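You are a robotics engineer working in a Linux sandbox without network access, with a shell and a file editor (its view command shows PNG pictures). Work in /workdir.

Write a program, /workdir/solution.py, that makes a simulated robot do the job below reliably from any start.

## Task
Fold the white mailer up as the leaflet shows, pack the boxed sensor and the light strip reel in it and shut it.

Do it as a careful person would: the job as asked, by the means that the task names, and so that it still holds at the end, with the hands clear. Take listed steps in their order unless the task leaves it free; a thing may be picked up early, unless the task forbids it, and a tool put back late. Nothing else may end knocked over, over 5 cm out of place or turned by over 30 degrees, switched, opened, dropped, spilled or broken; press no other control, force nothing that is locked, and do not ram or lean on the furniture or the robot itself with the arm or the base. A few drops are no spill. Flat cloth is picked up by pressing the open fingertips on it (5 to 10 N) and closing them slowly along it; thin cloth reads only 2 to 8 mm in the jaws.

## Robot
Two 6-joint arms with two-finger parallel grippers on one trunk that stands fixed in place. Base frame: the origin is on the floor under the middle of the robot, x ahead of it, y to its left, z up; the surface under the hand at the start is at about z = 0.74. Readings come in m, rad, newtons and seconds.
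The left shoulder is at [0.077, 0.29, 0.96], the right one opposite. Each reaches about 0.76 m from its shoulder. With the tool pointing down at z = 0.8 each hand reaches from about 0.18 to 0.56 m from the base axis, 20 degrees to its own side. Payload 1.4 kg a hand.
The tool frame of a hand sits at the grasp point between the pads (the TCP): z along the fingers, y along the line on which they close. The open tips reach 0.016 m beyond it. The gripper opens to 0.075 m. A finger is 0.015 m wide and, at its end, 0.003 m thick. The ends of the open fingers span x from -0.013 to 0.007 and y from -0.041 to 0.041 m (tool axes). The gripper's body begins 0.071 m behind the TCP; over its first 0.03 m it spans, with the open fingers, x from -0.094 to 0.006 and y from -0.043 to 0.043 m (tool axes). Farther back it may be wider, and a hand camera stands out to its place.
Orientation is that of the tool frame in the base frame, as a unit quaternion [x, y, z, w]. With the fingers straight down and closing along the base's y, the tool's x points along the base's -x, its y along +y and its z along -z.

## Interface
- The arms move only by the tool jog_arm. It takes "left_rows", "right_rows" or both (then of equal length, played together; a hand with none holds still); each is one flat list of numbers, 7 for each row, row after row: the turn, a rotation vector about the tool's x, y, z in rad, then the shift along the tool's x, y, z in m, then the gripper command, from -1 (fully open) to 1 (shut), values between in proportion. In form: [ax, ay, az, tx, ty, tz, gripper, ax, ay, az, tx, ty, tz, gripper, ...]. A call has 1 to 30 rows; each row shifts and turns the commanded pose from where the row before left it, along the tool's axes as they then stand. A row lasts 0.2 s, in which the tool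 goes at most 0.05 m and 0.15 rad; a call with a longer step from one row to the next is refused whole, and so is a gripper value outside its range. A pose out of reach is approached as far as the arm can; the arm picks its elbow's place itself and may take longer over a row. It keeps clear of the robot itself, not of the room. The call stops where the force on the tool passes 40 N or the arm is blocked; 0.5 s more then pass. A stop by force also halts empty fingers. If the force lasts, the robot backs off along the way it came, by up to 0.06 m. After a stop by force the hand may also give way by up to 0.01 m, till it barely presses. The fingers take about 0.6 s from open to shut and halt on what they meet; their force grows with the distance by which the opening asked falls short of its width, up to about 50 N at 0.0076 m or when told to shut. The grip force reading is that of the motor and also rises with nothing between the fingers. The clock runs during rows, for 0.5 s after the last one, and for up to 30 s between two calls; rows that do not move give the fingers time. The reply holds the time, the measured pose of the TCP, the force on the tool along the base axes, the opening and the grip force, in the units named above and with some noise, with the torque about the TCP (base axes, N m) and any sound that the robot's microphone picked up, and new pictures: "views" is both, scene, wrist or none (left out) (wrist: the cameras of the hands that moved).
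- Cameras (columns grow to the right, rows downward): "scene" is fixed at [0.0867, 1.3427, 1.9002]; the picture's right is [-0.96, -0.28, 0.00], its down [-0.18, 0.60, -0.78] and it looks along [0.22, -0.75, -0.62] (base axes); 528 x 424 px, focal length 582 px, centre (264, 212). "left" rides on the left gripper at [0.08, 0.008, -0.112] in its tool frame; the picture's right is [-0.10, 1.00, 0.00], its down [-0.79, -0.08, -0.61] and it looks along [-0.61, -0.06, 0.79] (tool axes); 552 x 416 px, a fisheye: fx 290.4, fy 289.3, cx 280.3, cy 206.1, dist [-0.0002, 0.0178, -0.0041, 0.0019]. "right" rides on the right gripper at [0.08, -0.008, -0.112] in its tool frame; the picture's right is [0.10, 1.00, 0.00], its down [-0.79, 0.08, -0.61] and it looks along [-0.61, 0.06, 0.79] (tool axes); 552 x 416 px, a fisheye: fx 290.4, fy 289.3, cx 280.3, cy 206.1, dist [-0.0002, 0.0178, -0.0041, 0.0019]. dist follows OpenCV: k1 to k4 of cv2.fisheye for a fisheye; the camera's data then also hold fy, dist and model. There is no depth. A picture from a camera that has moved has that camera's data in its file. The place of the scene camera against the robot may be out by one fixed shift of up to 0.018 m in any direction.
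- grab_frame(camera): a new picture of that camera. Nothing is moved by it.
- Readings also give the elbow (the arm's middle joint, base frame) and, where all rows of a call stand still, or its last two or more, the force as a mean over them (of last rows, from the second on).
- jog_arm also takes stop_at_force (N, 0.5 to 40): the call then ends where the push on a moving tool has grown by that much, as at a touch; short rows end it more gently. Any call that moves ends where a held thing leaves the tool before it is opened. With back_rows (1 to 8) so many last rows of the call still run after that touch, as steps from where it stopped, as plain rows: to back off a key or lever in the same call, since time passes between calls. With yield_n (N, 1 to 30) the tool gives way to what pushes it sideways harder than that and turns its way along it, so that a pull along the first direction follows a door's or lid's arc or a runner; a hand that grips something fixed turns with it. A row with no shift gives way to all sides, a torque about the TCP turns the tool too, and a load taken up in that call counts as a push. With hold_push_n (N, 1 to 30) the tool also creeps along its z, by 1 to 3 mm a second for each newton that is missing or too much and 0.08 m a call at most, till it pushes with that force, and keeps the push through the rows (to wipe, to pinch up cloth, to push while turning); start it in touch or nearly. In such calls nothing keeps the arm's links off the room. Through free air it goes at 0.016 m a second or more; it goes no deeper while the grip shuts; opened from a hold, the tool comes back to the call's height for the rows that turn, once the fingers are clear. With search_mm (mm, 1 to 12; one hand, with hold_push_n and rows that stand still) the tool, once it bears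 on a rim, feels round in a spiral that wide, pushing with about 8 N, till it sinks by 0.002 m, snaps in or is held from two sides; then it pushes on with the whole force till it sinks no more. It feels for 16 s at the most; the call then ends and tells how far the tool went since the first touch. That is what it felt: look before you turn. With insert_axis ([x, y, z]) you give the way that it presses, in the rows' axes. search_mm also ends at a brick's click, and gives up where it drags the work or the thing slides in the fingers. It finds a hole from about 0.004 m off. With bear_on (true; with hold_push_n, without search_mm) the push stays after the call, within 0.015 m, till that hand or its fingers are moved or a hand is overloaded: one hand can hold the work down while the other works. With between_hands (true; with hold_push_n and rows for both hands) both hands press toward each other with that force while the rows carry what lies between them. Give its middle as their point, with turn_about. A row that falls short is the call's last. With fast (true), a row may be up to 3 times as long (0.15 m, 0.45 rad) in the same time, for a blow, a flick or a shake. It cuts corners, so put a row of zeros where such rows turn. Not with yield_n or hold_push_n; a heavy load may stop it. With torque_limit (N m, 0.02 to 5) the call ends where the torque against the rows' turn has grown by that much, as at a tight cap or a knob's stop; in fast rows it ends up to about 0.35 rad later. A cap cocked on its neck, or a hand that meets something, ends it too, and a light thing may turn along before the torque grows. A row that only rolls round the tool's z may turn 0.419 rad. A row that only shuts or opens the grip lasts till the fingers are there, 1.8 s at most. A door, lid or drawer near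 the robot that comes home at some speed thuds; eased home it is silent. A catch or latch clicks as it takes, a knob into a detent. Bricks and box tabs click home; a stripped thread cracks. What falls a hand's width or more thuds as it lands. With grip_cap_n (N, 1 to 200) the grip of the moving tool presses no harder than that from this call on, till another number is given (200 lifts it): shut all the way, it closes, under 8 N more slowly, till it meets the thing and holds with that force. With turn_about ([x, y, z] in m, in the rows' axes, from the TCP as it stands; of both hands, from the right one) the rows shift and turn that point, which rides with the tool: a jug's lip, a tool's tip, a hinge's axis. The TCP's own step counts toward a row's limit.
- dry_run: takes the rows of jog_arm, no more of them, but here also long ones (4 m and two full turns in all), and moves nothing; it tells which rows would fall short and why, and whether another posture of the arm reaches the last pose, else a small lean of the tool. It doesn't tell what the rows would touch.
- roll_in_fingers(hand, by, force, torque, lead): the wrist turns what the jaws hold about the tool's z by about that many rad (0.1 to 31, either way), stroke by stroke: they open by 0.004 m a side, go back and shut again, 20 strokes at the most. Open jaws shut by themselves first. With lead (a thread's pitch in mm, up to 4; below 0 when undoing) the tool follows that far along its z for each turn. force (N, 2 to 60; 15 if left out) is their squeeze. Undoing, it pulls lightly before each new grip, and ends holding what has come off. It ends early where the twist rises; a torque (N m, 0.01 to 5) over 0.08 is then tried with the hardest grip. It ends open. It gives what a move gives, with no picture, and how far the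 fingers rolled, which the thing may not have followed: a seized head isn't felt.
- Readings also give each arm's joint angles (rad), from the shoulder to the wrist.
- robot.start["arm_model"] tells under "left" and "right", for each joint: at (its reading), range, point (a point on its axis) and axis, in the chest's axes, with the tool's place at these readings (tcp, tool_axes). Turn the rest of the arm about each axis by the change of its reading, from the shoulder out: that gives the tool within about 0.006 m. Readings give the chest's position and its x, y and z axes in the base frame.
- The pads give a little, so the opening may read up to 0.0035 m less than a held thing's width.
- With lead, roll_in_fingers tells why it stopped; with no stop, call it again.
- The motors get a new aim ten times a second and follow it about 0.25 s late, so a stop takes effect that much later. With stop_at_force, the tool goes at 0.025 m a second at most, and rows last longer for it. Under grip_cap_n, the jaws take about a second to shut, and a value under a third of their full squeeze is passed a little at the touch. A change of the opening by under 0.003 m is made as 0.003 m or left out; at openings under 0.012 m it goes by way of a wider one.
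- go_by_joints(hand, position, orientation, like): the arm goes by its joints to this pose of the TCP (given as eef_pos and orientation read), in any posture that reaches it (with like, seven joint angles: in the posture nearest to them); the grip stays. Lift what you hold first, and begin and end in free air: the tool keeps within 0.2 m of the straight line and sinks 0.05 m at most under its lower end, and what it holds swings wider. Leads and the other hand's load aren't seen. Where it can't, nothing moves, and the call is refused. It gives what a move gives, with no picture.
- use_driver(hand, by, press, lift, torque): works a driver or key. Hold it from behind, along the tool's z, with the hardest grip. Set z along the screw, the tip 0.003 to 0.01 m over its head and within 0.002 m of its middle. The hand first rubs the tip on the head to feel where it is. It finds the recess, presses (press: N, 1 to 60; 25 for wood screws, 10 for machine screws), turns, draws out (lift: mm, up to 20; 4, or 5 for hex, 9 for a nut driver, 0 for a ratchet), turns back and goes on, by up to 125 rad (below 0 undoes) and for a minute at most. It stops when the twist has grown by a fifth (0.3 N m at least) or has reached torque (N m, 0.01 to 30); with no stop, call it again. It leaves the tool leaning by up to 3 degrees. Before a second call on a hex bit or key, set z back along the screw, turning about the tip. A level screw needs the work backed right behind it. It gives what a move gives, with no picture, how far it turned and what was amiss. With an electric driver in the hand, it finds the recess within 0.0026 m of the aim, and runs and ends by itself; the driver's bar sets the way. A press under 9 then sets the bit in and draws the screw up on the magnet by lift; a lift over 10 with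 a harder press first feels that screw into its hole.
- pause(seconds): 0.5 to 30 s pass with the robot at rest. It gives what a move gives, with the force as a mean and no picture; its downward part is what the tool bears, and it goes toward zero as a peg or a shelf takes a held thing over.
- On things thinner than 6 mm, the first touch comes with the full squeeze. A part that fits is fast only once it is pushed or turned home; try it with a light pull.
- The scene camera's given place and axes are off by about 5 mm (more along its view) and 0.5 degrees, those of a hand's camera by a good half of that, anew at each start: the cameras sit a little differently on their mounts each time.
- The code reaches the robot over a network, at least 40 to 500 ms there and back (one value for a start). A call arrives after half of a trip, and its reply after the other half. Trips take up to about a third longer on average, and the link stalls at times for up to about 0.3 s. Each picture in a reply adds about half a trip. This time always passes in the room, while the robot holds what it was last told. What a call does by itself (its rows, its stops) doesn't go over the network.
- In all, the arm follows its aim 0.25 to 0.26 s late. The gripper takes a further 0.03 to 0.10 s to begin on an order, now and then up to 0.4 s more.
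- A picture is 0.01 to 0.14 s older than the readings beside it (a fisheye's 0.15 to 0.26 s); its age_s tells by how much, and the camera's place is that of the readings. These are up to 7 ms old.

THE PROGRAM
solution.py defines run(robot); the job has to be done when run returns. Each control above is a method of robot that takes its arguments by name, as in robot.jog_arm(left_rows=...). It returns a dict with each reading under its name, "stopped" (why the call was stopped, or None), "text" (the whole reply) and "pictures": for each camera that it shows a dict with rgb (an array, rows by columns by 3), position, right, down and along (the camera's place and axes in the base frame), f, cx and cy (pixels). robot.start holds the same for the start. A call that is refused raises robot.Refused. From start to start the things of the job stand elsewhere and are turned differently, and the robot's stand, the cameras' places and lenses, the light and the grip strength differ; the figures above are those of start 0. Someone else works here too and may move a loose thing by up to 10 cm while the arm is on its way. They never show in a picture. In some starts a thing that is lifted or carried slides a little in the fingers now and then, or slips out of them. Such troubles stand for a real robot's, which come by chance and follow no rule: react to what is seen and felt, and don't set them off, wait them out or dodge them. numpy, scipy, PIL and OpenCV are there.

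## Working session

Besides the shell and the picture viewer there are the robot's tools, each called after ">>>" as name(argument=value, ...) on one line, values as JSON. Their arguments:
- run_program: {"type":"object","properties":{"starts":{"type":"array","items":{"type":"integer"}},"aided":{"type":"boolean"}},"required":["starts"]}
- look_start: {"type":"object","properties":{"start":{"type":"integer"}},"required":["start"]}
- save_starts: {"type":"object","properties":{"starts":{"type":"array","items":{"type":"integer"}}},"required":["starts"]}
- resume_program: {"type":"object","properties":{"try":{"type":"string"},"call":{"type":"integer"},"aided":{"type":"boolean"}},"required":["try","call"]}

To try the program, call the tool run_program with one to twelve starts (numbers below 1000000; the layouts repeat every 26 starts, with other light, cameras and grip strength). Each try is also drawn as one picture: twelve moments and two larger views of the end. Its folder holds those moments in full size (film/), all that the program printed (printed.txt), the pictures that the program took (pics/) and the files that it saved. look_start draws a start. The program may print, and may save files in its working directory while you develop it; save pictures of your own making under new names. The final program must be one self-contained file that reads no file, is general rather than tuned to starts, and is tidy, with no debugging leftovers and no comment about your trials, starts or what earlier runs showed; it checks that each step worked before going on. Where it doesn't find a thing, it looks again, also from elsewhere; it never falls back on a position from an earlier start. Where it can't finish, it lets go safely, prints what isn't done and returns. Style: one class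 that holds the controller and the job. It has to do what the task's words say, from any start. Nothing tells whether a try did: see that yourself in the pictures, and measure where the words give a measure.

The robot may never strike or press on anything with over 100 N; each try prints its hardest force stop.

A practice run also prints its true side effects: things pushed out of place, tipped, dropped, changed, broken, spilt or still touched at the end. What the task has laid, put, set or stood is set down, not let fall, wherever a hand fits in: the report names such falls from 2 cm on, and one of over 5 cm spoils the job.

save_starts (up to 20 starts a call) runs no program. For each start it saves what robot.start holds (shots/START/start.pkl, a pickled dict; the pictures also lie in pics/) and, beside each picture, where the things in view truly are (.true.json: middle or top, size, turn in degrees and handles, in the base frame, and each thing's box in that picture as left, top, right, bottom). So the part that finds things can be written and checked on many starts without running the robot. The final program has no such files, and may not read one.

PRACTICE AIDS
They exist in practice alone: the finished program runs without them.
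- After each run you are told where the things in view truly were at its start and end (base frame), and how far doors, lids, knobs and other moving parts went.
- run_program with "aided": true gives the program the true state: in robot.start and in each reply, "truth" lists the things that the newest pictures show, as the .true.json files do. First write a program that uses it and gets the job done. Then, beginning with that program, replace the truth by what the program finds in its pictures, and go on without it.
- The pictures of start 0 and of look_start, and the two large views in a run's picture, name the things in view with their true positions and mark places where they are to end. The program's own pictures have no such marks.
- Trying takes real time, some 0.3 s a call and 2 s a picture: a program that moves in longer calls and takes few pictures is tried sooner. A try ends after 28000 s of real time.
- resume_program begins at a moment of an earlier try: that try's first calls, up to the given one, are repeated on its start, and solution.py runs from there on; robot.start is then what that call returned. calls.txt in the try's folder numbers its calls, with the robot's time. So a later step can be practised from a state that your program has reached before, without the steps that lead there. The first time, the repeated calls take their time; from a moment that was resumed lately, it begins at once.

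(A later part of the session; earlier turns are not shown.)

```bash
cd /workdir; cat src/a_head.py src/b_core.py
```

```text
"""Folds the white mailer, packs the boxed sensor and the light strip reel, and shuts it.

Lengths are in mm, forces in N. A hand is named by its side: +1 left, -1 right.
The mailer frame sits on the table under the middle of the mailer's floor, with x toward the lid.
"""
import re

import cv2
import numpy as np
from scipy.spatial.distance import cdist
from scipy.spatial.transform import Rotation

HAND = {1: "left", -1: "right"}
TABLE = 740.0
TRUNK_FRONT, TRUNK_TOP = 155.0, 860.0
X, Y, Z = np.eye(3)

# Arm: joint ranges, joint stiffness (N mm / rad), link lengths, and the lag of a joint moving down / up.
LIMITS = np.array([[-2.583, 3.019], [-1.536, 2.059], [0.035, 3.054], [-1.536, 1.536], [0.035, 3.107], [-2.059, 2.059]])
STIFFNESS = np.array([80e3, 80e3, 80e3, 10e3, 10e3, 10e3])
UPPER_ARM, FOREARM, FOREARM_BEND = 264.0, np.hypot(245, 60), np.arctan2(60, 245)
LAG = np.array([[-6, -16, -22, -15, -13, -12], [6, 22, 10, 15, 13, 12]]) / 1000
BACKLASH = np.array([2, 1, 0.6, 3, 3, 4.5]) / 1000
TIP = np.array([1.0, 0.0, 16.0])

# Blank: panel -> (parent, point on its crease, direction from the crease to its free edge, outline).
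# An outline starts and ends on the crease. Panels come in pairs where the name has a side.
CARD = 3.0
MIDDLE_PANELS = {
    "floor": (None, (0, 0), (1, 0), [(-56.5, 0), (-56.5, 93.2), (56.5, 93.2), (56.5, 0)]),
    "front": ("floor", (-56.5, 0), (-1, 0), [(-56.5, 0), (-56.5, 90), (-119, 90), (-119, 10.5), (-113.5, 9), (-108.5, 0)]),
    "back": ("floor", (56.5, 0), (1, 0), [(56.5, 0), (56.5, 90), (119.8, 90), (119.8, 0)]),
    "lid": ("back", (119.8, 0), (1, 0), [(119.8, 0), (119.8, 82), (229.5, 82), (229.5, 0)]),
    "tuck": ("lid", (229.5, 0), (1, 0), [(229.5, 0), (229.5, 77.5), (268, 77.5), (277, 75), (284, 68.5), (286.5, 59.5), (286.5, 0)]),
}
SIDE_PANELS = {
    "front ear": ("front", (0, 90), [(-59.5, 90), (-59.5, 138), (-62, 141.5), (-101, 141.5), (-114.5, 118), (-117.5, 90)]),
    "back ear": ("back", (0, 90), [(59.5, 90), (59.5, 138), (62, 141.5), (101, 141.5), (114.5, 118), (117.5, 90)]),
    "outer": ("floor", (0, 93.2), [(-57.5, 93.2), (-57.5, 156.2), (57.5, 156.2), (57.5, 93.2)]),
    "top": ("outer", (0, 156.2), [(-53.5, 156.2), (-53.5, 163.1), (53.5, 163.1), (53.5, 156.2)]),
    "inner": ("top", (0, 163.1), [(-53.2, 163.1), (-50.5, 223.5), (-41, 223.5), (-40, 225.5), (-20, 225.5), (-19, 223.5),
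                                  (19, 223.5), (20, 225.5), (40, 225.5), (41, 223.5), (50.5, 223.5), (53.2, 163.1)]),
    "wing": ("lid", (0, 82), [(121.5, 82), (127, 100), (137, 114), (150, 126), (168, 136), (205, 136), (221, 82)]),
}

# Places well inside the blank's outline by which it can be slid, while it is flat and once its front wall stands.
FLAT_GRIPS = [(x, s * y, 0) for s in HAND for x, y in
              [(0, 190), (0, 130), (0, 45), (-88, 110), (-88, 50), (88, 110), (88, 45), (180, 100), (180, 40), (255, 45)]]
SIDE_GRIPS = [(0, s * 137, 0) for s in HAND]

# Flaps whose fold is started by a pinch: place on the free edge, the tool's tilt, its opening, and how far it lifts.
STARTED = {("front ear", -1): ((-82, -141.5, 0), 6, 66, 42), ("wing", 1): ((176, 136, 0), 40, 66, 44),
           ("inner", -1): ((0, -223.5, 0), 0, 75, 45), ("inner", 1): ((0, 223.5, 0), 0, 75, 45)}

# What is packed: height, width across the jaws, reach from its middle, and the y of its place in the mailer.
ITEMS = {"sensor": dict(height=19, width=50, radius=47, slot=34), "reel": dict(height=17, width=56, radius=28, slot=-34)}
CARRY_TILT = 32
ROLL_X, ROLL_TILT = -8, 25


def turn(vector):
    """Rotation matrix of a rotation vector."""
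    return Rotation.from_rotvec(vector).as_matrix()


def rotvec(matrix):
    return Rotation.from_matrix(matrix).as_rotvec()


def about(axis, degrees):
    return turn(np.asarray(axis, float) * np.radians(degrees))


def wrapped(radians):
    return (radians + np.pi) % (2 * np.pi) - np.pi


def unit(v):
    return v / np.maximum(np.linalg.norm(v, axis=-1, keepdims=True), 1e-9)


def tool(heading, tilt=0.0, lean=0.0):
    """Tool axes: down, then tilted to point along its heading, then with its body leant toward +y."""
    return about(X, -lean) @ about(Z, heading) @ about(Y, -tilt) @ np.diag([-1.0, 1.0, -1.0])


def lowest_edge(axes):
    """The point of the fingertips that meets a level surface first, in the tool frame."""
    return TIP - 6 * X * np.sign(axes[2, 0]) * (abs(axes[2, 0]) > 0.05)


def forward(s, q):
    """TCP, tool axes, and a point on and the direction of each joint axis."""
    points = np.array([[60, 0, 960], [80, 0, 960], [80, 0, 1224], [325, 0, 1284], [325, 0, 1210], [325, 0, 1170]]) + 300.0 * s * Y
    axes = np.array([-s * Z, Y, Y, Y, s * X, s * Z])
    turns = turn(axes * (q - np.pi / 2 * np.array([0, 0, 1, 1, 1, 0]))[:, None])
    rot, shift = np.eye(3), np.zeros(3)
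    for i, step in enumerate(turns):
        point = points[i].copy()
        points[i], axes[i] = rot @ point + shift, rot @ axes[i]
        shift, rot = rot @ (point - step @ point) + shift, rot @ step
    return rot @ [281, 300 * s, 1043.7] + shift, rot @ np.diag([-1.0, 1.0, -1.0]), points, axes


def inverse(s, tcp, axes):
    """Joint angles for a tool pose, and their least distance from a limit (below 0: out of reach)."""
    wrist = tcp - 166.3 * axes[:, 2] - 44 * axes[:, 0] - [60, 300 * s, 960]
    azimuth = np.arctan2(wrist[1], wrist[0])
    local = turn(-azimuth * Z) @ axes
    side = np.arcsin(np.clip(local[1, 2], -1, 1))
    pitch = np.arctan2(-local[0, 2], -local[2, 2])
    out, up = np.hypot(wrist[0], wrist[1]) - 20 + 74.1 * np.sin(pitch), wrist[2] + 74.1 * np.cos(pitch)
    cosine = (out ** 2 + up ** 2 - UPPER_ARM ** 2 - FOREARM ** 2) / (2 * UPPER_ARM * FOREARM)
    elbow = np.arccos(np.clip(cosine, -1, 1))
    shoulder = np.arctan2(out, up) - np.arctan2(FOREARM * np.sin(elbow), UPPER_ARM + FOREARM * np.cos(elbow))
    rest = (turn(pitch * Y) @ turn(side * X)).T @ local
    q = np.array([-s * azimuth, shoulder, elbow + FOREARM_BEND, pitch + np.pi - shoulder - elbow - FOREARM_BEND,
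                  np.pi / 2 + s * side, s * np.arctan2(-rest[1, 0], -rest[0, 0])])
    return q, min((q - LIMITS[:, 0]).min(), (LIMITS[:, 1] - q).min(), elbow - 0.2 if cosine < 1 else 0.8 - cosine)


def hand_parts(gap):
    """Corners of the convex parts of a hand in the tool frame: two fingers, body, camera and wrist."""
    def block(xs, ys, zs):
        return np.array([(x, y, z) for x in xs for y in ys for z in zs], float)

    parts = []
    for side in (1, -1):
        near = [(16, -5, 3), (0, -13, 4.5), (-16, -30, 9.5)]
        far = [(-16, -30, 9.5), (-55, -94, 29)]
        for sections in (near, far):
            parts.append(np.vstack([block((x, 7), (side * gap / 2, side * (gap / 2 + t)), (z,)) for z, x, t in sections]))
    return parts + [block((-94, 7), (-55, 55), (-55, -105)), block((0, 105), (-22, 22), (-105, -145)),
                    block((-80, -8), (-38, 38), (-105, -205))]


def build_blank():
    """Names, parents, creases and outlines of all panels, parents first."""
    panels = {}
    for name, (parent, point, outward, half) in MIDDLE_PANELS.items():
        outline = [p for p in half if p[1]] + [p for p in half[-1:] if name == "front"] + [(x, -y) for x, y in half[::-1] if y]
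        panels[name] = (parent, point, outward, outline)
    for s in HAND:
        for name, (parent, point, outline) in SIDE_PANELS.items():
            parent = (parent, s) if parent in SIDE_PANELS else parent
            panels[name, s] = (parent, (0, s * point[1]), (0, s), [(x, s * y) for x, y in outline])
    names = list(panels)
    parents = [names.index(p[0]) if p[0] else -1 for p in panels.values()]
    pivots = np.array([[*p[1], 0] for p in panels.values()], float)
    axes = np.cross([[*p[2], 0] for p in panels.values()], Z)
    return names, parents, pivots, axes, [np.array(p[3], float) for p in panels.values()]


PANELS, PARENT, PIVOT, CREASE, OUTLINE = build_blank()


def draw_blank():
    """Picture of the flat blank at 1 px/mm around pixel (300, 300) that holds each panel's index, or -1."""
    labels = np.full((600, 600), -1, np.int16)
    for k, outline in enumerate(OUTLINE):
        cv2.fillPoly(labels, [np.round((outline[:, ::-1] + 300) * 16).astype(np.int32)], k, shift=4)
    return labels


LABELS = draw_blank()


def sample_edges(step=5.0):
    """Points along all panel edges of the flat blank: place, outward normal, panel, and whether the edge is cut."""
    rows = []
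    for k, outline in enumerate(OUTLINE):
        sense = np.sign(cv2.contourArea(outline.astype(np.float32), oriented=True))
        for a, b in zip(outline, np.roll(outline, -1, axis=0)):
            length = np.linalg.norm(b - a)
            normal = sense * np.array([b[1] - a[1], a[0] - b[0]]) / length
            count = int(length / step)
            for p in a + (b - a) * (np.arange(count)[:, None] + 0.5) / max(count, 1):
                beyond = LABELS[tuple(np.round(p + 2 * normal + 300).astype(int))]
                joined = beyond >= 0 and (PARENT[k] == beyond or PARENT[beyond] == k)
                rows.append([*p, 0, *normal, 0, k, not joined])
    rows = np.array(rows)
    return rows[:, :3], rows[:, 3:6], rows[:, 6].astype(int), rows[:, 7] > 0


EDGE_POINT, EDGE_NORMAL, EDGE_PANEL, EDGE_CUT = sample_edges()
MOVED_BY = np.eye(len(PANELS), dtype=bool)
for _k, _parent in enumerate(PARENT[1:], 1):
    MOVED_BY[_k] |= MOVED_BY[_parent]

# Layout of the estimated state. It starts with the mailer's x, y; then comes one angle for each panel (the floor's
# is the mailer's heading); then for each arm the joint offsets, their share that holds only near the last posture,
# the sag of the joints under gravity, the shift and turn of the arm's stand and of its camera, and the lens's errors.
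ANGLE = {name: 2 + k for k, name in enumerate(PANELS)}
POSE = [0, 1, 2]
OFFSET, WOBBLE, SAG, STAND, MOUNT = (np.arange(6) + 6 * i for i in range(5))
JOINTS, LENS = np.arange(24), np.arange(30, 33)
ARM_SPREAD = np.r_[[0.015] * 3, [0.035] * 3, [0.002] * 3, [0.004] * 3, 1e-6, 2e-5, 2e-5, 4e-5, 4e-5, 1e-6,
                   2, 2, 3, 0.006, 0.015, 0.003, [3.5] * 3, [0.005] * 3, 0.006, 1, 2]
ARM = {s: 2 + len(PANELS) + len(ARM_SPREAD) * i for i, s in enumerate(HAND)}
STATE_SIZE = 2 + len(PANELS) + 2 * len(ARM_SPREAD)


def place_panels(state):
    """Rotation and shift that take each panel from the flat blank to the base frame."""
    steps = turn(CREASE * state[2:2 + len(PANELS), None])
    rots, shifts = [turn(state[2] * Z)], [np.array([state[0], state[1], TABLE + CARD / 2])]
    for k, parent in enumerate(PARENT[1:], 1):
        rots.append(rots[parent] @ steps[k])
        shifts.append(shifts[parent] + rots[parent] @ (PIVOT[k] - steps[k] @ PIVOT[k]))
    return np.array(rots), np.array(shifts)


def nearest_card(rots, shifts, eye, points):
    """For rays from the eye through the points: where they first meet card (1 is at the point, inf nowhere)."""
    origin = np.einsum("kji,kj->ki", rots, eye - shifts)[:, None]
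    ray = (points - eye) @ rots
    along = -origin[..., 2] / np.where(abs(ray[..., 2]) < 1e-6, 1e-6, ray[..., 2])
    at = np.clip(origin[..., :2] + along[..., None] * ray[..., :2] + 300.5, 0, 599).astype(int)
    hit = (LABELS[at[..., 0], at[..., 1]] == np.arange(len(PANELS))[:, None]) & (along > 0)
    return np.where(hit, along, np.inf).min(0)


def project(lens, eye, axes, points):
    """Pixels of base frame points in a fisheye picture."""
    local = (points - eye) @ axes
    radius = np.hypot(local[..., 0], local[..., 1]) + 1e-9
    angle = np.arctan2(radius, local[..., 2])
    scale = angle * np.polyval([*lens["dist"][::-1], 1], np.minimum(angle, 1.4) ** 2) / radius
    return local[..., :2] * scale[..., None] * lens["focus"] + lens["centre"]


def pick(image, pixels):
    """Interpolated values of an image at a two-dimensional array of pixels."""
    return cv2.remap(image, pixels.astype(np.float32), None, cv2.INTER_LINEAR, borderMode=cv2.BORDER_REPLICATE)


class Unfinished(Exception):
    """A step of the job could not be done."""


class MailerJob:
    def __init__(self, robot):
        self.robot = robot
        self.reading = robot.start
        self.state = np.zeros(STATE_SIZE)
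        self.state[:2] = 420, 0
        self.cov = np.diag(np.r_[300, 300, 3, np.full(len(PANELS) - 1, 0.003), ARM_SPREAD, ARM_SPREAD] ** 2)
        self.last_posture = {s: np.zeros(6) for s in HAND}
        self.white = {s: None for s in HAND}
        self.table_edge, self.table_end = 280.0, 1000.0
        self.items, self.packed, self.locked, self.clicks = {}, set(), set(), 0
        self.loose = {ANGLE[panel] for panel in PANELS[1:]}
        self.command = {s: self.read_pose(s) for s in HAND}
        self.aim = dict(self.command)
        self.lag = {s: LAG.copy() for s in HAND}
        self.rising = {s: np.zeros(6, int) for s in HAND}
        self.load = {s: np.zeros(3) for s in HAND}
        self.point = {s: TIP for s in HAND}
        self.jaws = {s: 75.0 for s in HAND}
        self.strayed = set()
        self.touched = False

    # ---------------------------------------------------------------- where things are

    def read_pose(self, s):
        return (np.array(self.reading[HAND[s] + "_eef_pos"]) * 1000,
                Rotation.from_quat(self.reading[HAND[s] + "_orientation"]).as_matrix())

    def read_joints(self, s):
        return inverse(s, *self.read_pose(s))[0]

    def gap(self, s):
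        return self.reading[HAND[s] + "_finger_gap"] * 1000

    def nearness(self, s, q):
        """How much of what was learnt at the last posture still holds at this one."""
        return np.exp(-np.linalg.norm(q - self.last_posture[s]) / 0.6)

    def error_basis(self, s, q):
        """Change of the true joint angles with the first entries of the arm's state."""
        tcp, axes, points, joints = forward(s, q)
        levers = np.cross(joints, tcp + axes @ [-30, 0, -110] - points)[:, 2]
        motion = np.r_[np.cross(joints, [400, 0, TABLE] - points).T / 300, joints.T]
        stand = np.linalg.solve(motion.T @ motion + 1e-3 * np.eye(6), motion.T) / [300, 300, 300, 1, 1, 1]
        return np.c_[np.eye(6), self.nearness(s, q) * np.eye(6), np.diag(levers), stand]

    def joint_error(self, s, q, rising, state):
        """True less read joint angles."""
        return self.error_basis(s, q) @ state[ARM[s] + JOINTS] - BACKLASH * (2 * rising - 1)

    def arrive(self, s, q):
        """Carries the share of the joint errors that depends on the posture over to a new one."""
        keep, local = 0.9 * self.nearness(s, q), ARM[s] + WOBBLE
        self.state[local] *= keep
        self.cov[local, :] *= keep
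        self.cov[:, local] *= keep
        self.doubt(local, ARM_SPREAD[WOBBLE] * np.sqrt(1 - keep ** 2))
        self.last_posture[s] = q

    def learn(self, rows, misses, noise):
        """Kalman update with measurements that depend on the state by these rows."""
        gain = self.cov @ rows.T @ np.linalg.inv(rows @ self.cov @ rows.T + noise ** 2 * np.eye(len(rows)))
< truncated lines 303-464 >
...np.hypot(1.0, 0.8 * edges["scale"]) * max(1, reach / 4)
            miss = offset
            for tolerance in (reach / 2, reach / 3, reach / 4):
                weight = valid / (1 + (miss / max(tolerance, 0.8)) ** 2) / noise ** 2
                information = prior + rows.T @ (rows * weight[:, None])
                change = np.linalg.solve(information, rows.T @ (weight * offset) + prior @ ((self.state - state) / scale))
                miss = offset - rows @ change
            state += change * scale
            cov = np.linalg.inv(information) * np.outer(scale, scale)
            edges["found"] = valid & (abs(miss) < np.maximum(1.3, 0.9 * edges["scale"]))
        return state, cov, edges

    def match(self, view, state):
        """Evidence for a state: the edges that show, less some for those that don't. Edges that coincide count once."""
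        edges = self.expected_edges(view, state)
        if not len(edges["rim"]):
            return 0.0
        crowd = np.exp(-cdist(edges["pixel"], edges["pixel"], "sqeuclidean") / 12).sum(1)
        return float(((np.clip(self.edge_response(view, edges, 3)[1].max(1) / 0.5, 0, 1) - 0.4) / crowd).sum())

    def likely_shifts(self, view, reach=40):
        """The changes of the mailer's pose by which most edges fall on something like them, best first."""
        edges = self.expected_edges(view, self.state)
        if len(edges["rim"]) < 10:
            return []
        rows = self.edge_jacobian(view, self.state, edges["point"], edges["normal"], edges["across"] * edges["scale"][:, None], edges["panel"])
        response = cv2.dilate(np.clip(self.edge_response(view, edges, reach)[1] / 0.5, 0, 1).astype(np.float32), np.ones((1, 9)))
        shifts = np.mgrid[-30:31:3, -30:31:3, -0.18:0.19:0.03].reshape(3, -1).T
        offsets = np.clip(np.round(2 * (shifts @ rows[:, POSE].T + reach)), 0, 4 * reach).astype(int)
        score = response[np.arange(len(rows)), offsets].mean(1) - 0.0015 * np.linalg.norm(shifts * [1, 1, 150], axis=1)
        best = shifts[score.argmax()]
        return [best, shifts[np.where(np.linalg.norm((shifts - best) * [1, 1, 150], axis=1) > 12, score, -1).argmax()]]

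    def calibrate_camera(self, views):
        """Finds the open fingertips in some views of one hand, which ties its camera to the tool."""
        view = views[0]
        for side in (1, -1):
            lens, eye, camera, axes, tcp = self.camera(view, self.state)[:5]
            tip = tcp + axes @ [7, side * (view["gap"] / 2 + 1.5), 15]
            pixel = project(lens, eye, camera, tip)
            grid = pixel + np.stack(np.meshgrid(*[np.arange(-22, 22, 0.25)] * 2), -1)
            patches = []
            for each in views:
                white, green = pick(each["white"], grid), pick(each["green"], grid)
                dark = np.percentile(white[green < 0.25], 10) if (green < 0.25).any() else 0.3
                light = max(np.percentile(white, 97), 0.8)
                patches.append(green * light / (light - dark) + (white - dark) / (light - dark))
            labels = cv2.connectedComponents((np.median(patches, axis=0) < 0.5).astype(np.uint8))[1]
            rooted = labels[-1][labels[-1] > 0]
            if not len(rooted):
                return False
            finger = grid[labels == np.bincount(rooted).argmax()]
            end = finger[finger[:, 1] < finger[:, 1].min() + 3]
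            if np.ptp(end[:, 0]) > 12 or end[:, 1].min() < pixel[1] - 21:
                return False
            push = (project(lens, eye, camera, tip + np.eye(3)) - pixel).T
            self.learn(self.edge_jacobian(view, self.state, np.array([tip, tip]), np.eye(2), push), end.mean(0) - pixel, 0.5)
        return True

    def table_map(self, view, image, height=0.0, pitch=4.0):
        """An image of a view laid onto the table, rows along x from 0 and columns along y from -700; 0 where unseen."""
        xs, ys = np.meshgrid(np.arange(0, 1000, pitch), np.arange(-700, 700, pitch), indexing="ij")
        pixels = project(*self.camera(view, self.state)[:3], np.stack([xs, ys, 0 * xs + TABLE + height], -1))
        return pick(image.astype(np.float32), pixels) * (pick(view["hidden"], pixels) < 0.5)

    def search_mailer(self, view):
        """Poses at which the card that lies flat fits the picture best, best first."""
        card = (view["white"] > 0.45) & (abs(view["green"]) < 0.35)
        evidence = self.table_map(view, card * 1.0 - (view["green"] > 0.45))
        inside = cv2.resize(cv2.copyMakeBorder((LABELS >= 0).astype(np.float32), 42, 42, 42, 42, 0), None,
                            fx=0.25, fy=0.25, interpolation=cv2.INTER_AREA)
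        shape = inside - 1.5 * (cv2.dilate(inside, np.ones((11, 11), np.uint8)) - inside)
        found = []
        for heading in range(-180, 180, 4):
            score = cv2.filter2D(evidence, -1, cv2.warpAffine(shape, cv2.getRotationMatrix2D((85, 85), heading, 1), (171, 171)),
                                 borderType=cv2.BORDER_CONSTANT)
            row, column = np.unravel_index(score.argmax(), score.shape)
            found.append((score.max(), 4.0 * row, 4.0 * column - 700, np.radians(heading)))
        peaks = [f for i, f in enumerate(found) if f[0] >= max(found[i - 1][0], found[(i + 1) % len(found)][0])]
        return [np.array(f[1:]) for f in sorted(peaks, reverse=True)[:3]]

    # ---------------------------------------------------------------- moving

    def plan(self, s, places, axes=None, force=None, jaws=None, stride=35.0, swing=0.11):
        """Rows that take the hand's working point through places of the mailer frame.

        axes, force (that the hand exerts) and jaws are given once or for each place, and change evenly on the way.
        The joints' lag and their give under the force are added to the command.
        """
        places = np.reshape(places, (-1, 3)).astype(float)
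        origin, heading = self.frame()
        tcp0, axes0 = self.aim[s]
        count = len(places)
        all_axes = np.broadcast_to(axes0 if axes is None else heading @ axes, (count, 3, 3))
        forces = np.broadcast_to(self.load[s] if force is None else np.asarray(force, float) @ heading.T, (count, 3))
        gaps = np.broadcast_to(self.jaws[s] if jaws is None else jaws, (count,))
        if self.load[s].any() or forces.any():
            self.touched = True
            last = inverse(s, tcp0, axes0)[0]
        else:
            last = inverse(s, *self.true_arm(s)[:2])[0]
        rows, place0 = [], tcp0 + axes0 @ self.point[s]
        for place1, axes1, force1, gap1 in zip(origin + places @ heading.T, all_axes, forces, gaps):
            twist = rotvec(axes0.T @ axes1)
            steps = int(max(1, np.ceil(np.linalg.norm(place1 - place0) / stride), np.ceil(np.linalg.norm(twist) / swing)))
            for part in np.arange(1, steps + 1) / steps:
                place, tool_axes = place0 + part * (place1 - place0), axes0 @ turn(part * twist)
                self.aim[s] = place - tool_axes @ self.point[s], tool_axes
                q = inverse(s, *self.aim[s])[0]
                moved = abs(q - last) > 0.001
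                self.rising[s], last = np.where(moved, q > last, self.rising[s]), np.where(moved, q, last)
                points, joints = forward(s, q)[2:]
                give = np.cross(joints, place - points) @ (self.load[s] + part * (force1 - self.load[s])) / STIFFNESS
                command = q - self.joint_error(s, q, self.rising[s], self.state) + self.lag[s][self.rising[s], range(6)] + give
                rows.append(self.order(s, command, self.jaws[s] + part * (gap1 - self.jaws[s])))
            place0, axes0, self.load[s], self.jaws[s] = place1, axes1, force1.copy(), float(gap1)
        return rows

    def order(self, s, q, gap):
        q = np.clip(q, LIMITS[:, 0] + 0.005, LIMITS[:, 1] - 0.005)
        q[2] = max(q[2], FOREARM_BEND + 0.1)
        return (*forward(s, q)[:2], gap)

    def play(self, orders, rest=1, **options):
        """Takes one or both hands through their commanded poses, then rests. Tells whether they ran to the end.

        A stop puts the commands of both hands back to where they are, so the way is taken up again from there.
        """
        count = max(len(own) for own in orders.values()) + rest
        last = {s: orders[s][-1] if orders.get(s) else (*self.command[s], self.jaws[s]) for s in HAND}
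        hands, steps = list(orders), [{s: (orders.get(s, [])[k:] or [last[s]])[0] for s in HAND} for k in range(count)]
        stops = 0
        while steps:
            rows, done = {s: [] for s in hands}, []
            while steps and len(done) < 25:
                moves = {s: (steps[0][s][0] - self.command[s][0], rotvec(self.command[s][1].T @ steps[0][s][1])) for s in hands}
                parts = int(max(max(np.linalg.norm(shift) / 49, np.linalg.norm(twist) / 0.148) for shift, twist in moves.values())) + 1
                for s, (shift, twist) in moves.items():
                    rows[s] += [*twist / parts, *shift @ self.command[s][1] / parts / 1000, 1 - steps[0][s][2] / 37.5]
                    self.command[s] = self.command[s][0] + shift / parts, self.command[s][1] @ turn(twist / parts)
                done.append(steps.pop(0) if parts == 1 else None)
            self.reading = self.robot.jog_arm(**{HAND[s] + "_rows": [float(v) for v in rows[s]] for s in hands}, **options)
            self.clicks += "".join(re.findall(r"heard:.*", self.reading["text"])).count("click")
            self.strayed |= {s for s in hands if HAND[s] + " hand out of reach" in self.reading["text"]}
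            if self.reading["stopped"]:
                self.strayed = set()
                self.command, stops = {s: self.read_pose(s) for s in HAND}, stops + 1
                if "left the tool" not in self.reading["stopped"] or stops > 3:
                    self.aim, self.load = {s: self.true_arm(s)[:2] for s in HAND}, {s: np.zeros(3) for s in HAND}
                    return False
                row = int(re.search(r"row (\d+)", self.reading["stopped"] + " row 1").group(1))
                hands, steps = list(HAND), [step for step in done[row - 1:] if step] + steps or [last]
        return True

    def resync(self, s):
        """After rows that fell short, makes the robot's commanded pose known again. The hand must be in free air."""
        if s in self.strayed:
            tcp, axes = self.read_pose(s)
            self.reading = self.robot.go_by_joints(hand=HAND[s], position=(tcp / 1000).tolist(),
                                                   orientation=Rotation.from_matrix(axes).as_quat().tolist())
            self.command[s], self.strayed = (tcp, axes), self.strayed - {s}

    def move(self, s, places, axes=None, force=None, jaws=None, stride=35.0, swing=0.11, rest=1):
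        return self.play({s: self.plan(s, places, axes, force, jaws, stride, swing)}, rest)

    def hover(self, poses):
        """Takes hands by their joints through free air to poses: place, tool axes and opening."""
        origin, heading = self.frame()
        orders = {}
        for s, (place, axes, gap) in poses.items():
            self.resync(s)
            self.point[s] = TIP
            start, end = inverse(s, *self.aim[s])[0], inverse(s, origin + heading @ (place - axes @ TIP), heading @ axes)[0]
            way = [forward(s, q)[:2] for q in np.linspace(start, end, int(abs(end - start).max() / 0.1) + 2)[1:]]
            orders[s] = self.plan(s, [(tcp + own @ TIP - origin) @ heading for tcp, own in way], [heading.T @ own for _, own in way],
                                  (0, 0, 0), np.linspace(self.jaws[s], gap, len(way) + 1)[1:], stride=45, swing=0.145)
        self.play(orders, rest=2)

    def settle(self, s, place, axes=None, jaws=None, tolerance=1.2, stride=35.0):
        """Moves through free air, then learns the joints' lag from what is missing until the hand is there."""
        for _ in range(4):
            before = self.read_joints(s)
            self.move(s, place, axes, (0, 0, 0), jaws, stride, rest=2)
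            place, axes = np.reshape(place, (-1, 3))[-1], None
            q = self.read_joints(s)
            lag = inverse(s, *self.command[s])[0] - q
            missing = inverse(s, *self.aim[s])[0] - q - self.joint_error(s, q, self.rising[s], self.state)
            for j, up in enumerate(self.rising[s]):
                sign = 2 * up - 1
                if (q[j] - before[j]) * sign > 0.0015:
                    self.lag[s][up, j] += 0.7 * np.clip(lag[j] - self.lag[s][up, j], -0.015, 0.015)
                elif missing[j] * sign > 0.002:
                    self.lag[s][up, j] += 0.002 * sign
            self.lag[s] = np.clip(self.lag[s], LAG - 0.022, LAG + 0.022)
            if np.linalg.norm(self.where(s) - place) < tolerance:
                break

    def set_jaws(self, s, gap, cap=200, rest=3):
        self.jaws[s] = float(gap)
        self.play({s: []}, rest, grip_cap_n=cap)

    def compliance(self, s):
        """How far (mm/N) the working point gives way, in the mailer frame."""
        tcp, axes, points, joints = self.true_arm(s)
        levers = np.cross(joints, tcp + axes @ self.point[s] - points) @ self.frame()[1]
        return levers.T @ (levers / STIFFNESS[:, None])

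    def make_up(self, s, place, extra):
        """The extra force with which the next move makes up for what the working point is short of a place."""
        extra = extra + 0.7 * np.linalg.solve(self.compliance(s) + 0.3 * np.eye(3), place - self.where(s))
        return extra * min(1, 9 / max(np.linalg.norm(extra), 1e-6))

    def follow(self, s, places, axes, forces, jaws=None, finger=0, stride=12.0, within=np.inf):
        """Takes the working point, or one fingertip, through places against a load. Tries up to thrice to get within reach of each."""
        count, extra = len(places), np.zeros(3)
        for place, own, force, gap in zip(places, np.broadcast_to(axes, (count, 3, 3)), np.broadcast_to(forces, (count, 3)),
                                          np.broadcast_to(self.jaws[s] if jaws is None else jaws, count)):
            if finger:
                self.point[s] = TIP + finger * gap / 2 * Y
            for _ in range(3):
                self.move(s, place, own, force + extra, gap, stride, rest=0)
                self.note("follow", place, place - self.where(s), force + extra, trace=s)
                extra = self.make_up(s, place, extra)
                if np.linalg.norm((place - self.where(s))[:2]) < within:
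                    break

    def on_card(self, panel, point, angles={}):
        """Place in the mailer frame of a point given on the flat blank, and the panel's axes (z: its inner face)."""
        state = self.state.copy()
        state[POSE] = 0
        for name, degrees in angles.items():
            state[ANGLE[name]] = np.radians(degrees)
        rot, shift = (each[PANELS.index(panel)] for each in place_panels(state))
        return rot @ point + shift - TABLE * Z, rot
```

```bash
cd /workdir; sed -n 64,232p src/b_core.py
```

```text
    def learn(self, rows, misses, noise):
        """Kalman update with measurements that depend on the state by these rows."""
        gain = self.cov @ rows.T @ np.linalg.inv(rows @ self.cov @ rows.T + noise ** 2 * np.eye(len(rows)))
        self.state += gain @ misses
        self.cov = self.cov - gain @ rows @ self.cov

    def true_arm(self, s):
        q = self.read_joints(s)
        return forward(s, q + self.joint_error(s, q, self.rising[s], self.state))

    def frame(self):
        """Origin and axes of the mailer frame."""
        return np.array([self.state[0], self.state[1], TABLE]), turn(self.state[2] * Z)

    def where(self, s):
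        """The hand's working point in the mailer frame."""
        tcp, axes = self.true_arm(s)[:2]
        origin, heading = self.frame()
        return (tcp + axes @ self.point[s] - origin) @ heading

    def angle(self, panel):
        return np.degrees(self.state[ANGLE[panel]])

    def doubt(self, indices, spread):
        """Makes parts of the state less certain."""
        self.cov[indices, indices] += np.square(spread)

    def forget(self, indices, values, spread):
        """Starts parts of the state afresh."""
        self.state[indices] = values
        self.cov[indices, :] = self.cov[:, indices] = 0
        self.doubt(indices, spread)

    # ---------------------------------------------------------------- seeing

    def take_view(self, s):
        """A picture of a hand's camera, split into white, green and brown, with the arm's posture."""
        picture = self.robot.grab_frame(camera=HAND[s])["pictures"][HAND[s]]
        return self.make_view(s, picture)

    def make_view(self, s, picture):
        rgb = picture["rgb"].astype(np.float32)
        tcp, axes = self.read_pose(s)
        left, _, right = np.linalg.svd(np.c_[picture["right"], picture["down"], picture["along"]])
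        q = self.read_joints(s)
        view = dict(s=s, picture=picture, q=q, rising=self.rising[s].copy(), gap=self.gap(s),
                    eye=(np.array(picture["position"]) * 1000 - tcp) @ axes, axes=axes.T @ left @ right)
        lens, eye, camera = self.camera(view, self.state)[:3]
        hidden = np.zeros(rgb.shape[:2], np.uint8)
        for hand in HAND:
            tcp, axes = self.true_arm(hand)[:2]
            for part in hand_parts(self.gap(hand))[:5 if hand == s else None]:
                corners = part @ axes.T + tcp
                if ((corners - eye) @ camera[:, 2]).max() > 20:
                    outline = project(lens, eye, camera, (corners[:, None] + corners).reshape(-1, 3) / 2)
                    cv2.fillConvexPoly(hidden, cv2.convexHull(np.round(outline).astype(np.int32)), 1)
        hidden = cv2.dilate(hidden, np.ones((15, 15), np.uint8))
        hidden[:3] = hidden[-3:] = hidden[:, :3] = hidden[:, -3:] = 1
        smooth = cv2.GaussianBlur(rgb, (0, 0), 1.5)
        table = (smooth[..., 1] > 1.25 * smooth[..., 0]) & (smooth[..., 1] > 0.98 * smooth[..., 2]) & (hidden == 0)
        if self.white[s] is None:
            bright = smooth.min(2) > 0.75 * np.percentile(smooth.min(2), 99)
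            self.white[s] = unit(np.median(smooth[bright], axis=0))
        green = np.median(smooth[table], axis=0) if table.sum() > 500 else 160 * self.white[s] * [0.68, 1.04, 0.9]
        level = green[1] / self.white[s][1]
        colours = np.array([self.white[s] * 2 * level, green, self.white[s] * level * [1.5, 1.15, 0.75]])
        mix = cv2.GaussianBlur((rgb @ np.linalg.inv(colours)).astype(np.float32), (0, 0), 0.8)
        view.update(rgb=smooth / (self.white[s] * 2 * level), hidden=hidden.astype(np.float32),
                    white=mix[..., 0].copy(), green=mix[..., 1].copy(), brown=mix[..., 2].copy())
        return view

    def camera(self, view, state):
        """Lens, place and axes of a view's camera, the tool's axes and place, and the arm's joint axes."""
        s, picture = view["s"], view["picture"]
        tcp, axes, points, joints = forward(s, view["q"] + self.joint_error(s, view["q"], view["rising"], state))
        mount, optics = state[ARM[s] + MOUNT], state[ARM[s] + LENS]
        lens = dict(dist=picture["dist"], focus=np.array([picture["f"], picture["fy"]]) * (1 + optics[0]),
                    centre=[picture["cx"], picture["cy"]] + optics[1:])
        return lens, tcp + axes @ (view["eye"] + mount[:3]), axes @ turn(mount[3:]) @ view["axes"], axes, tcp, points, joints

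    def expected_edges(self, view, state):
        """The mailer's outline against the table and its visible brown cut edges, as the state has them."""
        lens, eye, camera = self.camera(view, state)[:3]
        rots, shifts = place_panels(state)
        own = rots[EDGE_PANEL]
        points = np.einsum("nij,nj->ni", own, EDGE_POINT) + shifts[EDGE_PANEL]
        outward, face = np.einsum("nij,nj->ni", own, EDGE_NORMAL), own[:, :, 2]
        along, sight = np.cross(face, outward), unit(points - eye)
        across = unit(np.cross(along, sight))
        across *= np.where((across * outward).sum(1) < 0, -1, 1)[:, None]
        border = points + across * CARD / 2 * np.where(EDGE_CUT, abs((across * face).sum(1)), 1)[:, None]
        seen = nearest_card(rots, shifts, eye, points) > 1 - 4 / np.linalg.norm(points - eye, axis=1)
        seen &= abs((along * sight).sum(1)) < 0.93
        free = np.isinf(nearest_card(rots, shifts, eye, np.vstack([border + 2 * across, border + 5 * across])))
        outline = seen & free.reshape(2, -1).all(0) & (sight[:, 2] < -0.15)
        rim = seen & EDGE_CUT & ((outward * sight).sum(1) < -0.3)
        rim &= nearest_card(rots, shifts, eye, points + 4 * outward) > 1 - 4 / np.linalg.norm(points - eye, axis=1)
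        index = np.r_[np.flatnonzero(outline), np.flatnonzero(rim)]
        points = np.vstack([border[outline], points[rim]])
        pixels, ahead, aside = project(lens, eye, camera, points + np.array([0 * points, along[index], across[index]]))
        tangent = unit(ahead - pixels)
        normal = tangent[:, ::-1] * [1, -1]
        scale = ((aside - pixels) * normal).sum(1)
        keep = pick(view["hidden"], pixels[None])[0] < 0.5 if len(index) else np.zeros(0, bool)
        edges = dict(point=points, pixel=pixels, tangent=tangent, normal=normal * np.sign(scale)[:, None], scale=abs(scale),
                     across=across[index], panel=EDGE_PANEL[index], rim=np.arange(len(index)) >= outline.sum())
        return {key: value[keep] for key, value in edges.items()}

    @staticmethod
    def edge_response(view, edges, reach):
        """How much the picture looks like each edge, at half pixel steps across it."""
        steps = np.arange(-2 * reach - 10, 2 * reach + 11) / 2
        pixels = edges["pixel"][:, None] + steps[:, None] * edges["normal"][:, None]
        along = [pixels + k * edges["tangent"][:, None] for k in (-2, 0, 2)]
        green, brown, white = (sum(pick(view[key], p) for p in along) / 3 for key in ("green", "brown", "white"))
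        card = white + 0.7 * brown

        def at(profile, *shifts):
            return sum(profile[:, 10 + k:profile.shape[1] - 10 + k] for k in shifts) / len(shifts)

        table = at(green, 7, 10) / np.maximum(at(green, 7, 10) + at(card, 7, 10), 0.15)
        shaded = (at(card, -3, -5) - at(card, 3, 5)) / (np.maximum(at(card, -4), at(card, -9)) + 0.1).clip(0.25)
        step = np.maximum(at(green, 3, 5) - at(green, -3, -5), 0.6 * shaded * np.clip(4 * table - 2, 0, 1))
        ridge = at(brown, -2, 0, 2) - np.maximum(at(brown, -10), at(brown, 10))
        response = np.where(edges["rim"][:, None], 1.5 * ridge, step)
        return steps[10:-10], response * (pick(view["hidden"], pixels)[:, 10:-10] < 0.5)

    def edge_jacobian(self, view, state, points, normals, push, panels=None):
        """Change with the state of where points show, along pixel normals; push is its gradient with respect to each point."""
        lens, eye, camera, axes, _, joint_points, joints = self.camera(view, state)
        rows, arm = np.zeros((len(points), STATE_SIZE)), ARM[view["s"]]
        moment = np.cross(points, push)

        def swing(pivots, directions):
            return moment @ directions.T + push @ np.cross(pivots, directions).T

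        rows[:, arm + MOUNT] = -np.c_[push @ axes, swing(np.tile(eye, (3, 1)), axes.T)]
        rows[:, arm + LENS] = np.c_[((project(lens, eye, camera, points) - lens["centre"]) * normals).sum(1), normals]
        if panels is not None:
            rots, shifts = place_panels(state)
            creases = np.einsum("kij,kj->ki", rots, CREASE)
            creases[0] = Z
            rows[:, :2] = push[:, :2]
            rows[:, 2:2 + len(PANELS)] = swing(np.einsum("kij,kj->ki", rots, PIVOT) + shifts, creases) * MOVED_BY[panels]
            rows[:, arm + JOINTS] = -swing(joint_points, joints) @ self.error_basis(view["s"], view["q"])
        return rows

    def fit(self, view, start, reaches=(14, 9, 6, 4, 3)):
        """Fits the state to a view. Gives the state, its covariance, and the edges with whether each was found."""
        state, cov = start.copy(), self.cov
        scale = np.sqrt(np.diag(self.cov))
        prior = np.linalg.inv(self.cov / np.outer(scale, scale))
        for reach in reaches:
            edges = self.expected_edges(view, state)
            edges["found"] = np.zeros(len(edges["rim"]), bool)
            if len(edges["rim"]) < 10:
                break
            steps, response = self.edge_response(view, edges, reach)
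            best = np.clip((response * (1 - 0.4 * (steps / reach) ** 2)).argmax(1), 1, len(steps) - 2)
            before, peak, after = (response[np.arange(len(best)), best + k] for k in (-1, 0, 1))
            offset = steps[best] + np.clip(0.25 * (before - after) / np.minimum(before - 2 * peak + after, -1e-6), -0.5, 0.5)
            valid = (peak > 0.25) & (abs(offset) < reach - 0.4)
            rows = scale * self.edge_jacobian(view, state, edges["point"], edges["normal"],
                                              edges["across"] * edges["scale"][:, None], edges["panel"])
            noise = np.hypot(1.0, 0.8 * edges["scale"]) * max(1, reach / 4)
            miss = offset
            for tolerance in (reach / 2, reach / 3, reach / 4):
                weight = valid / (1 + (miss / max(tolerance, 0.8)) ** 2) / noise ** 2
```

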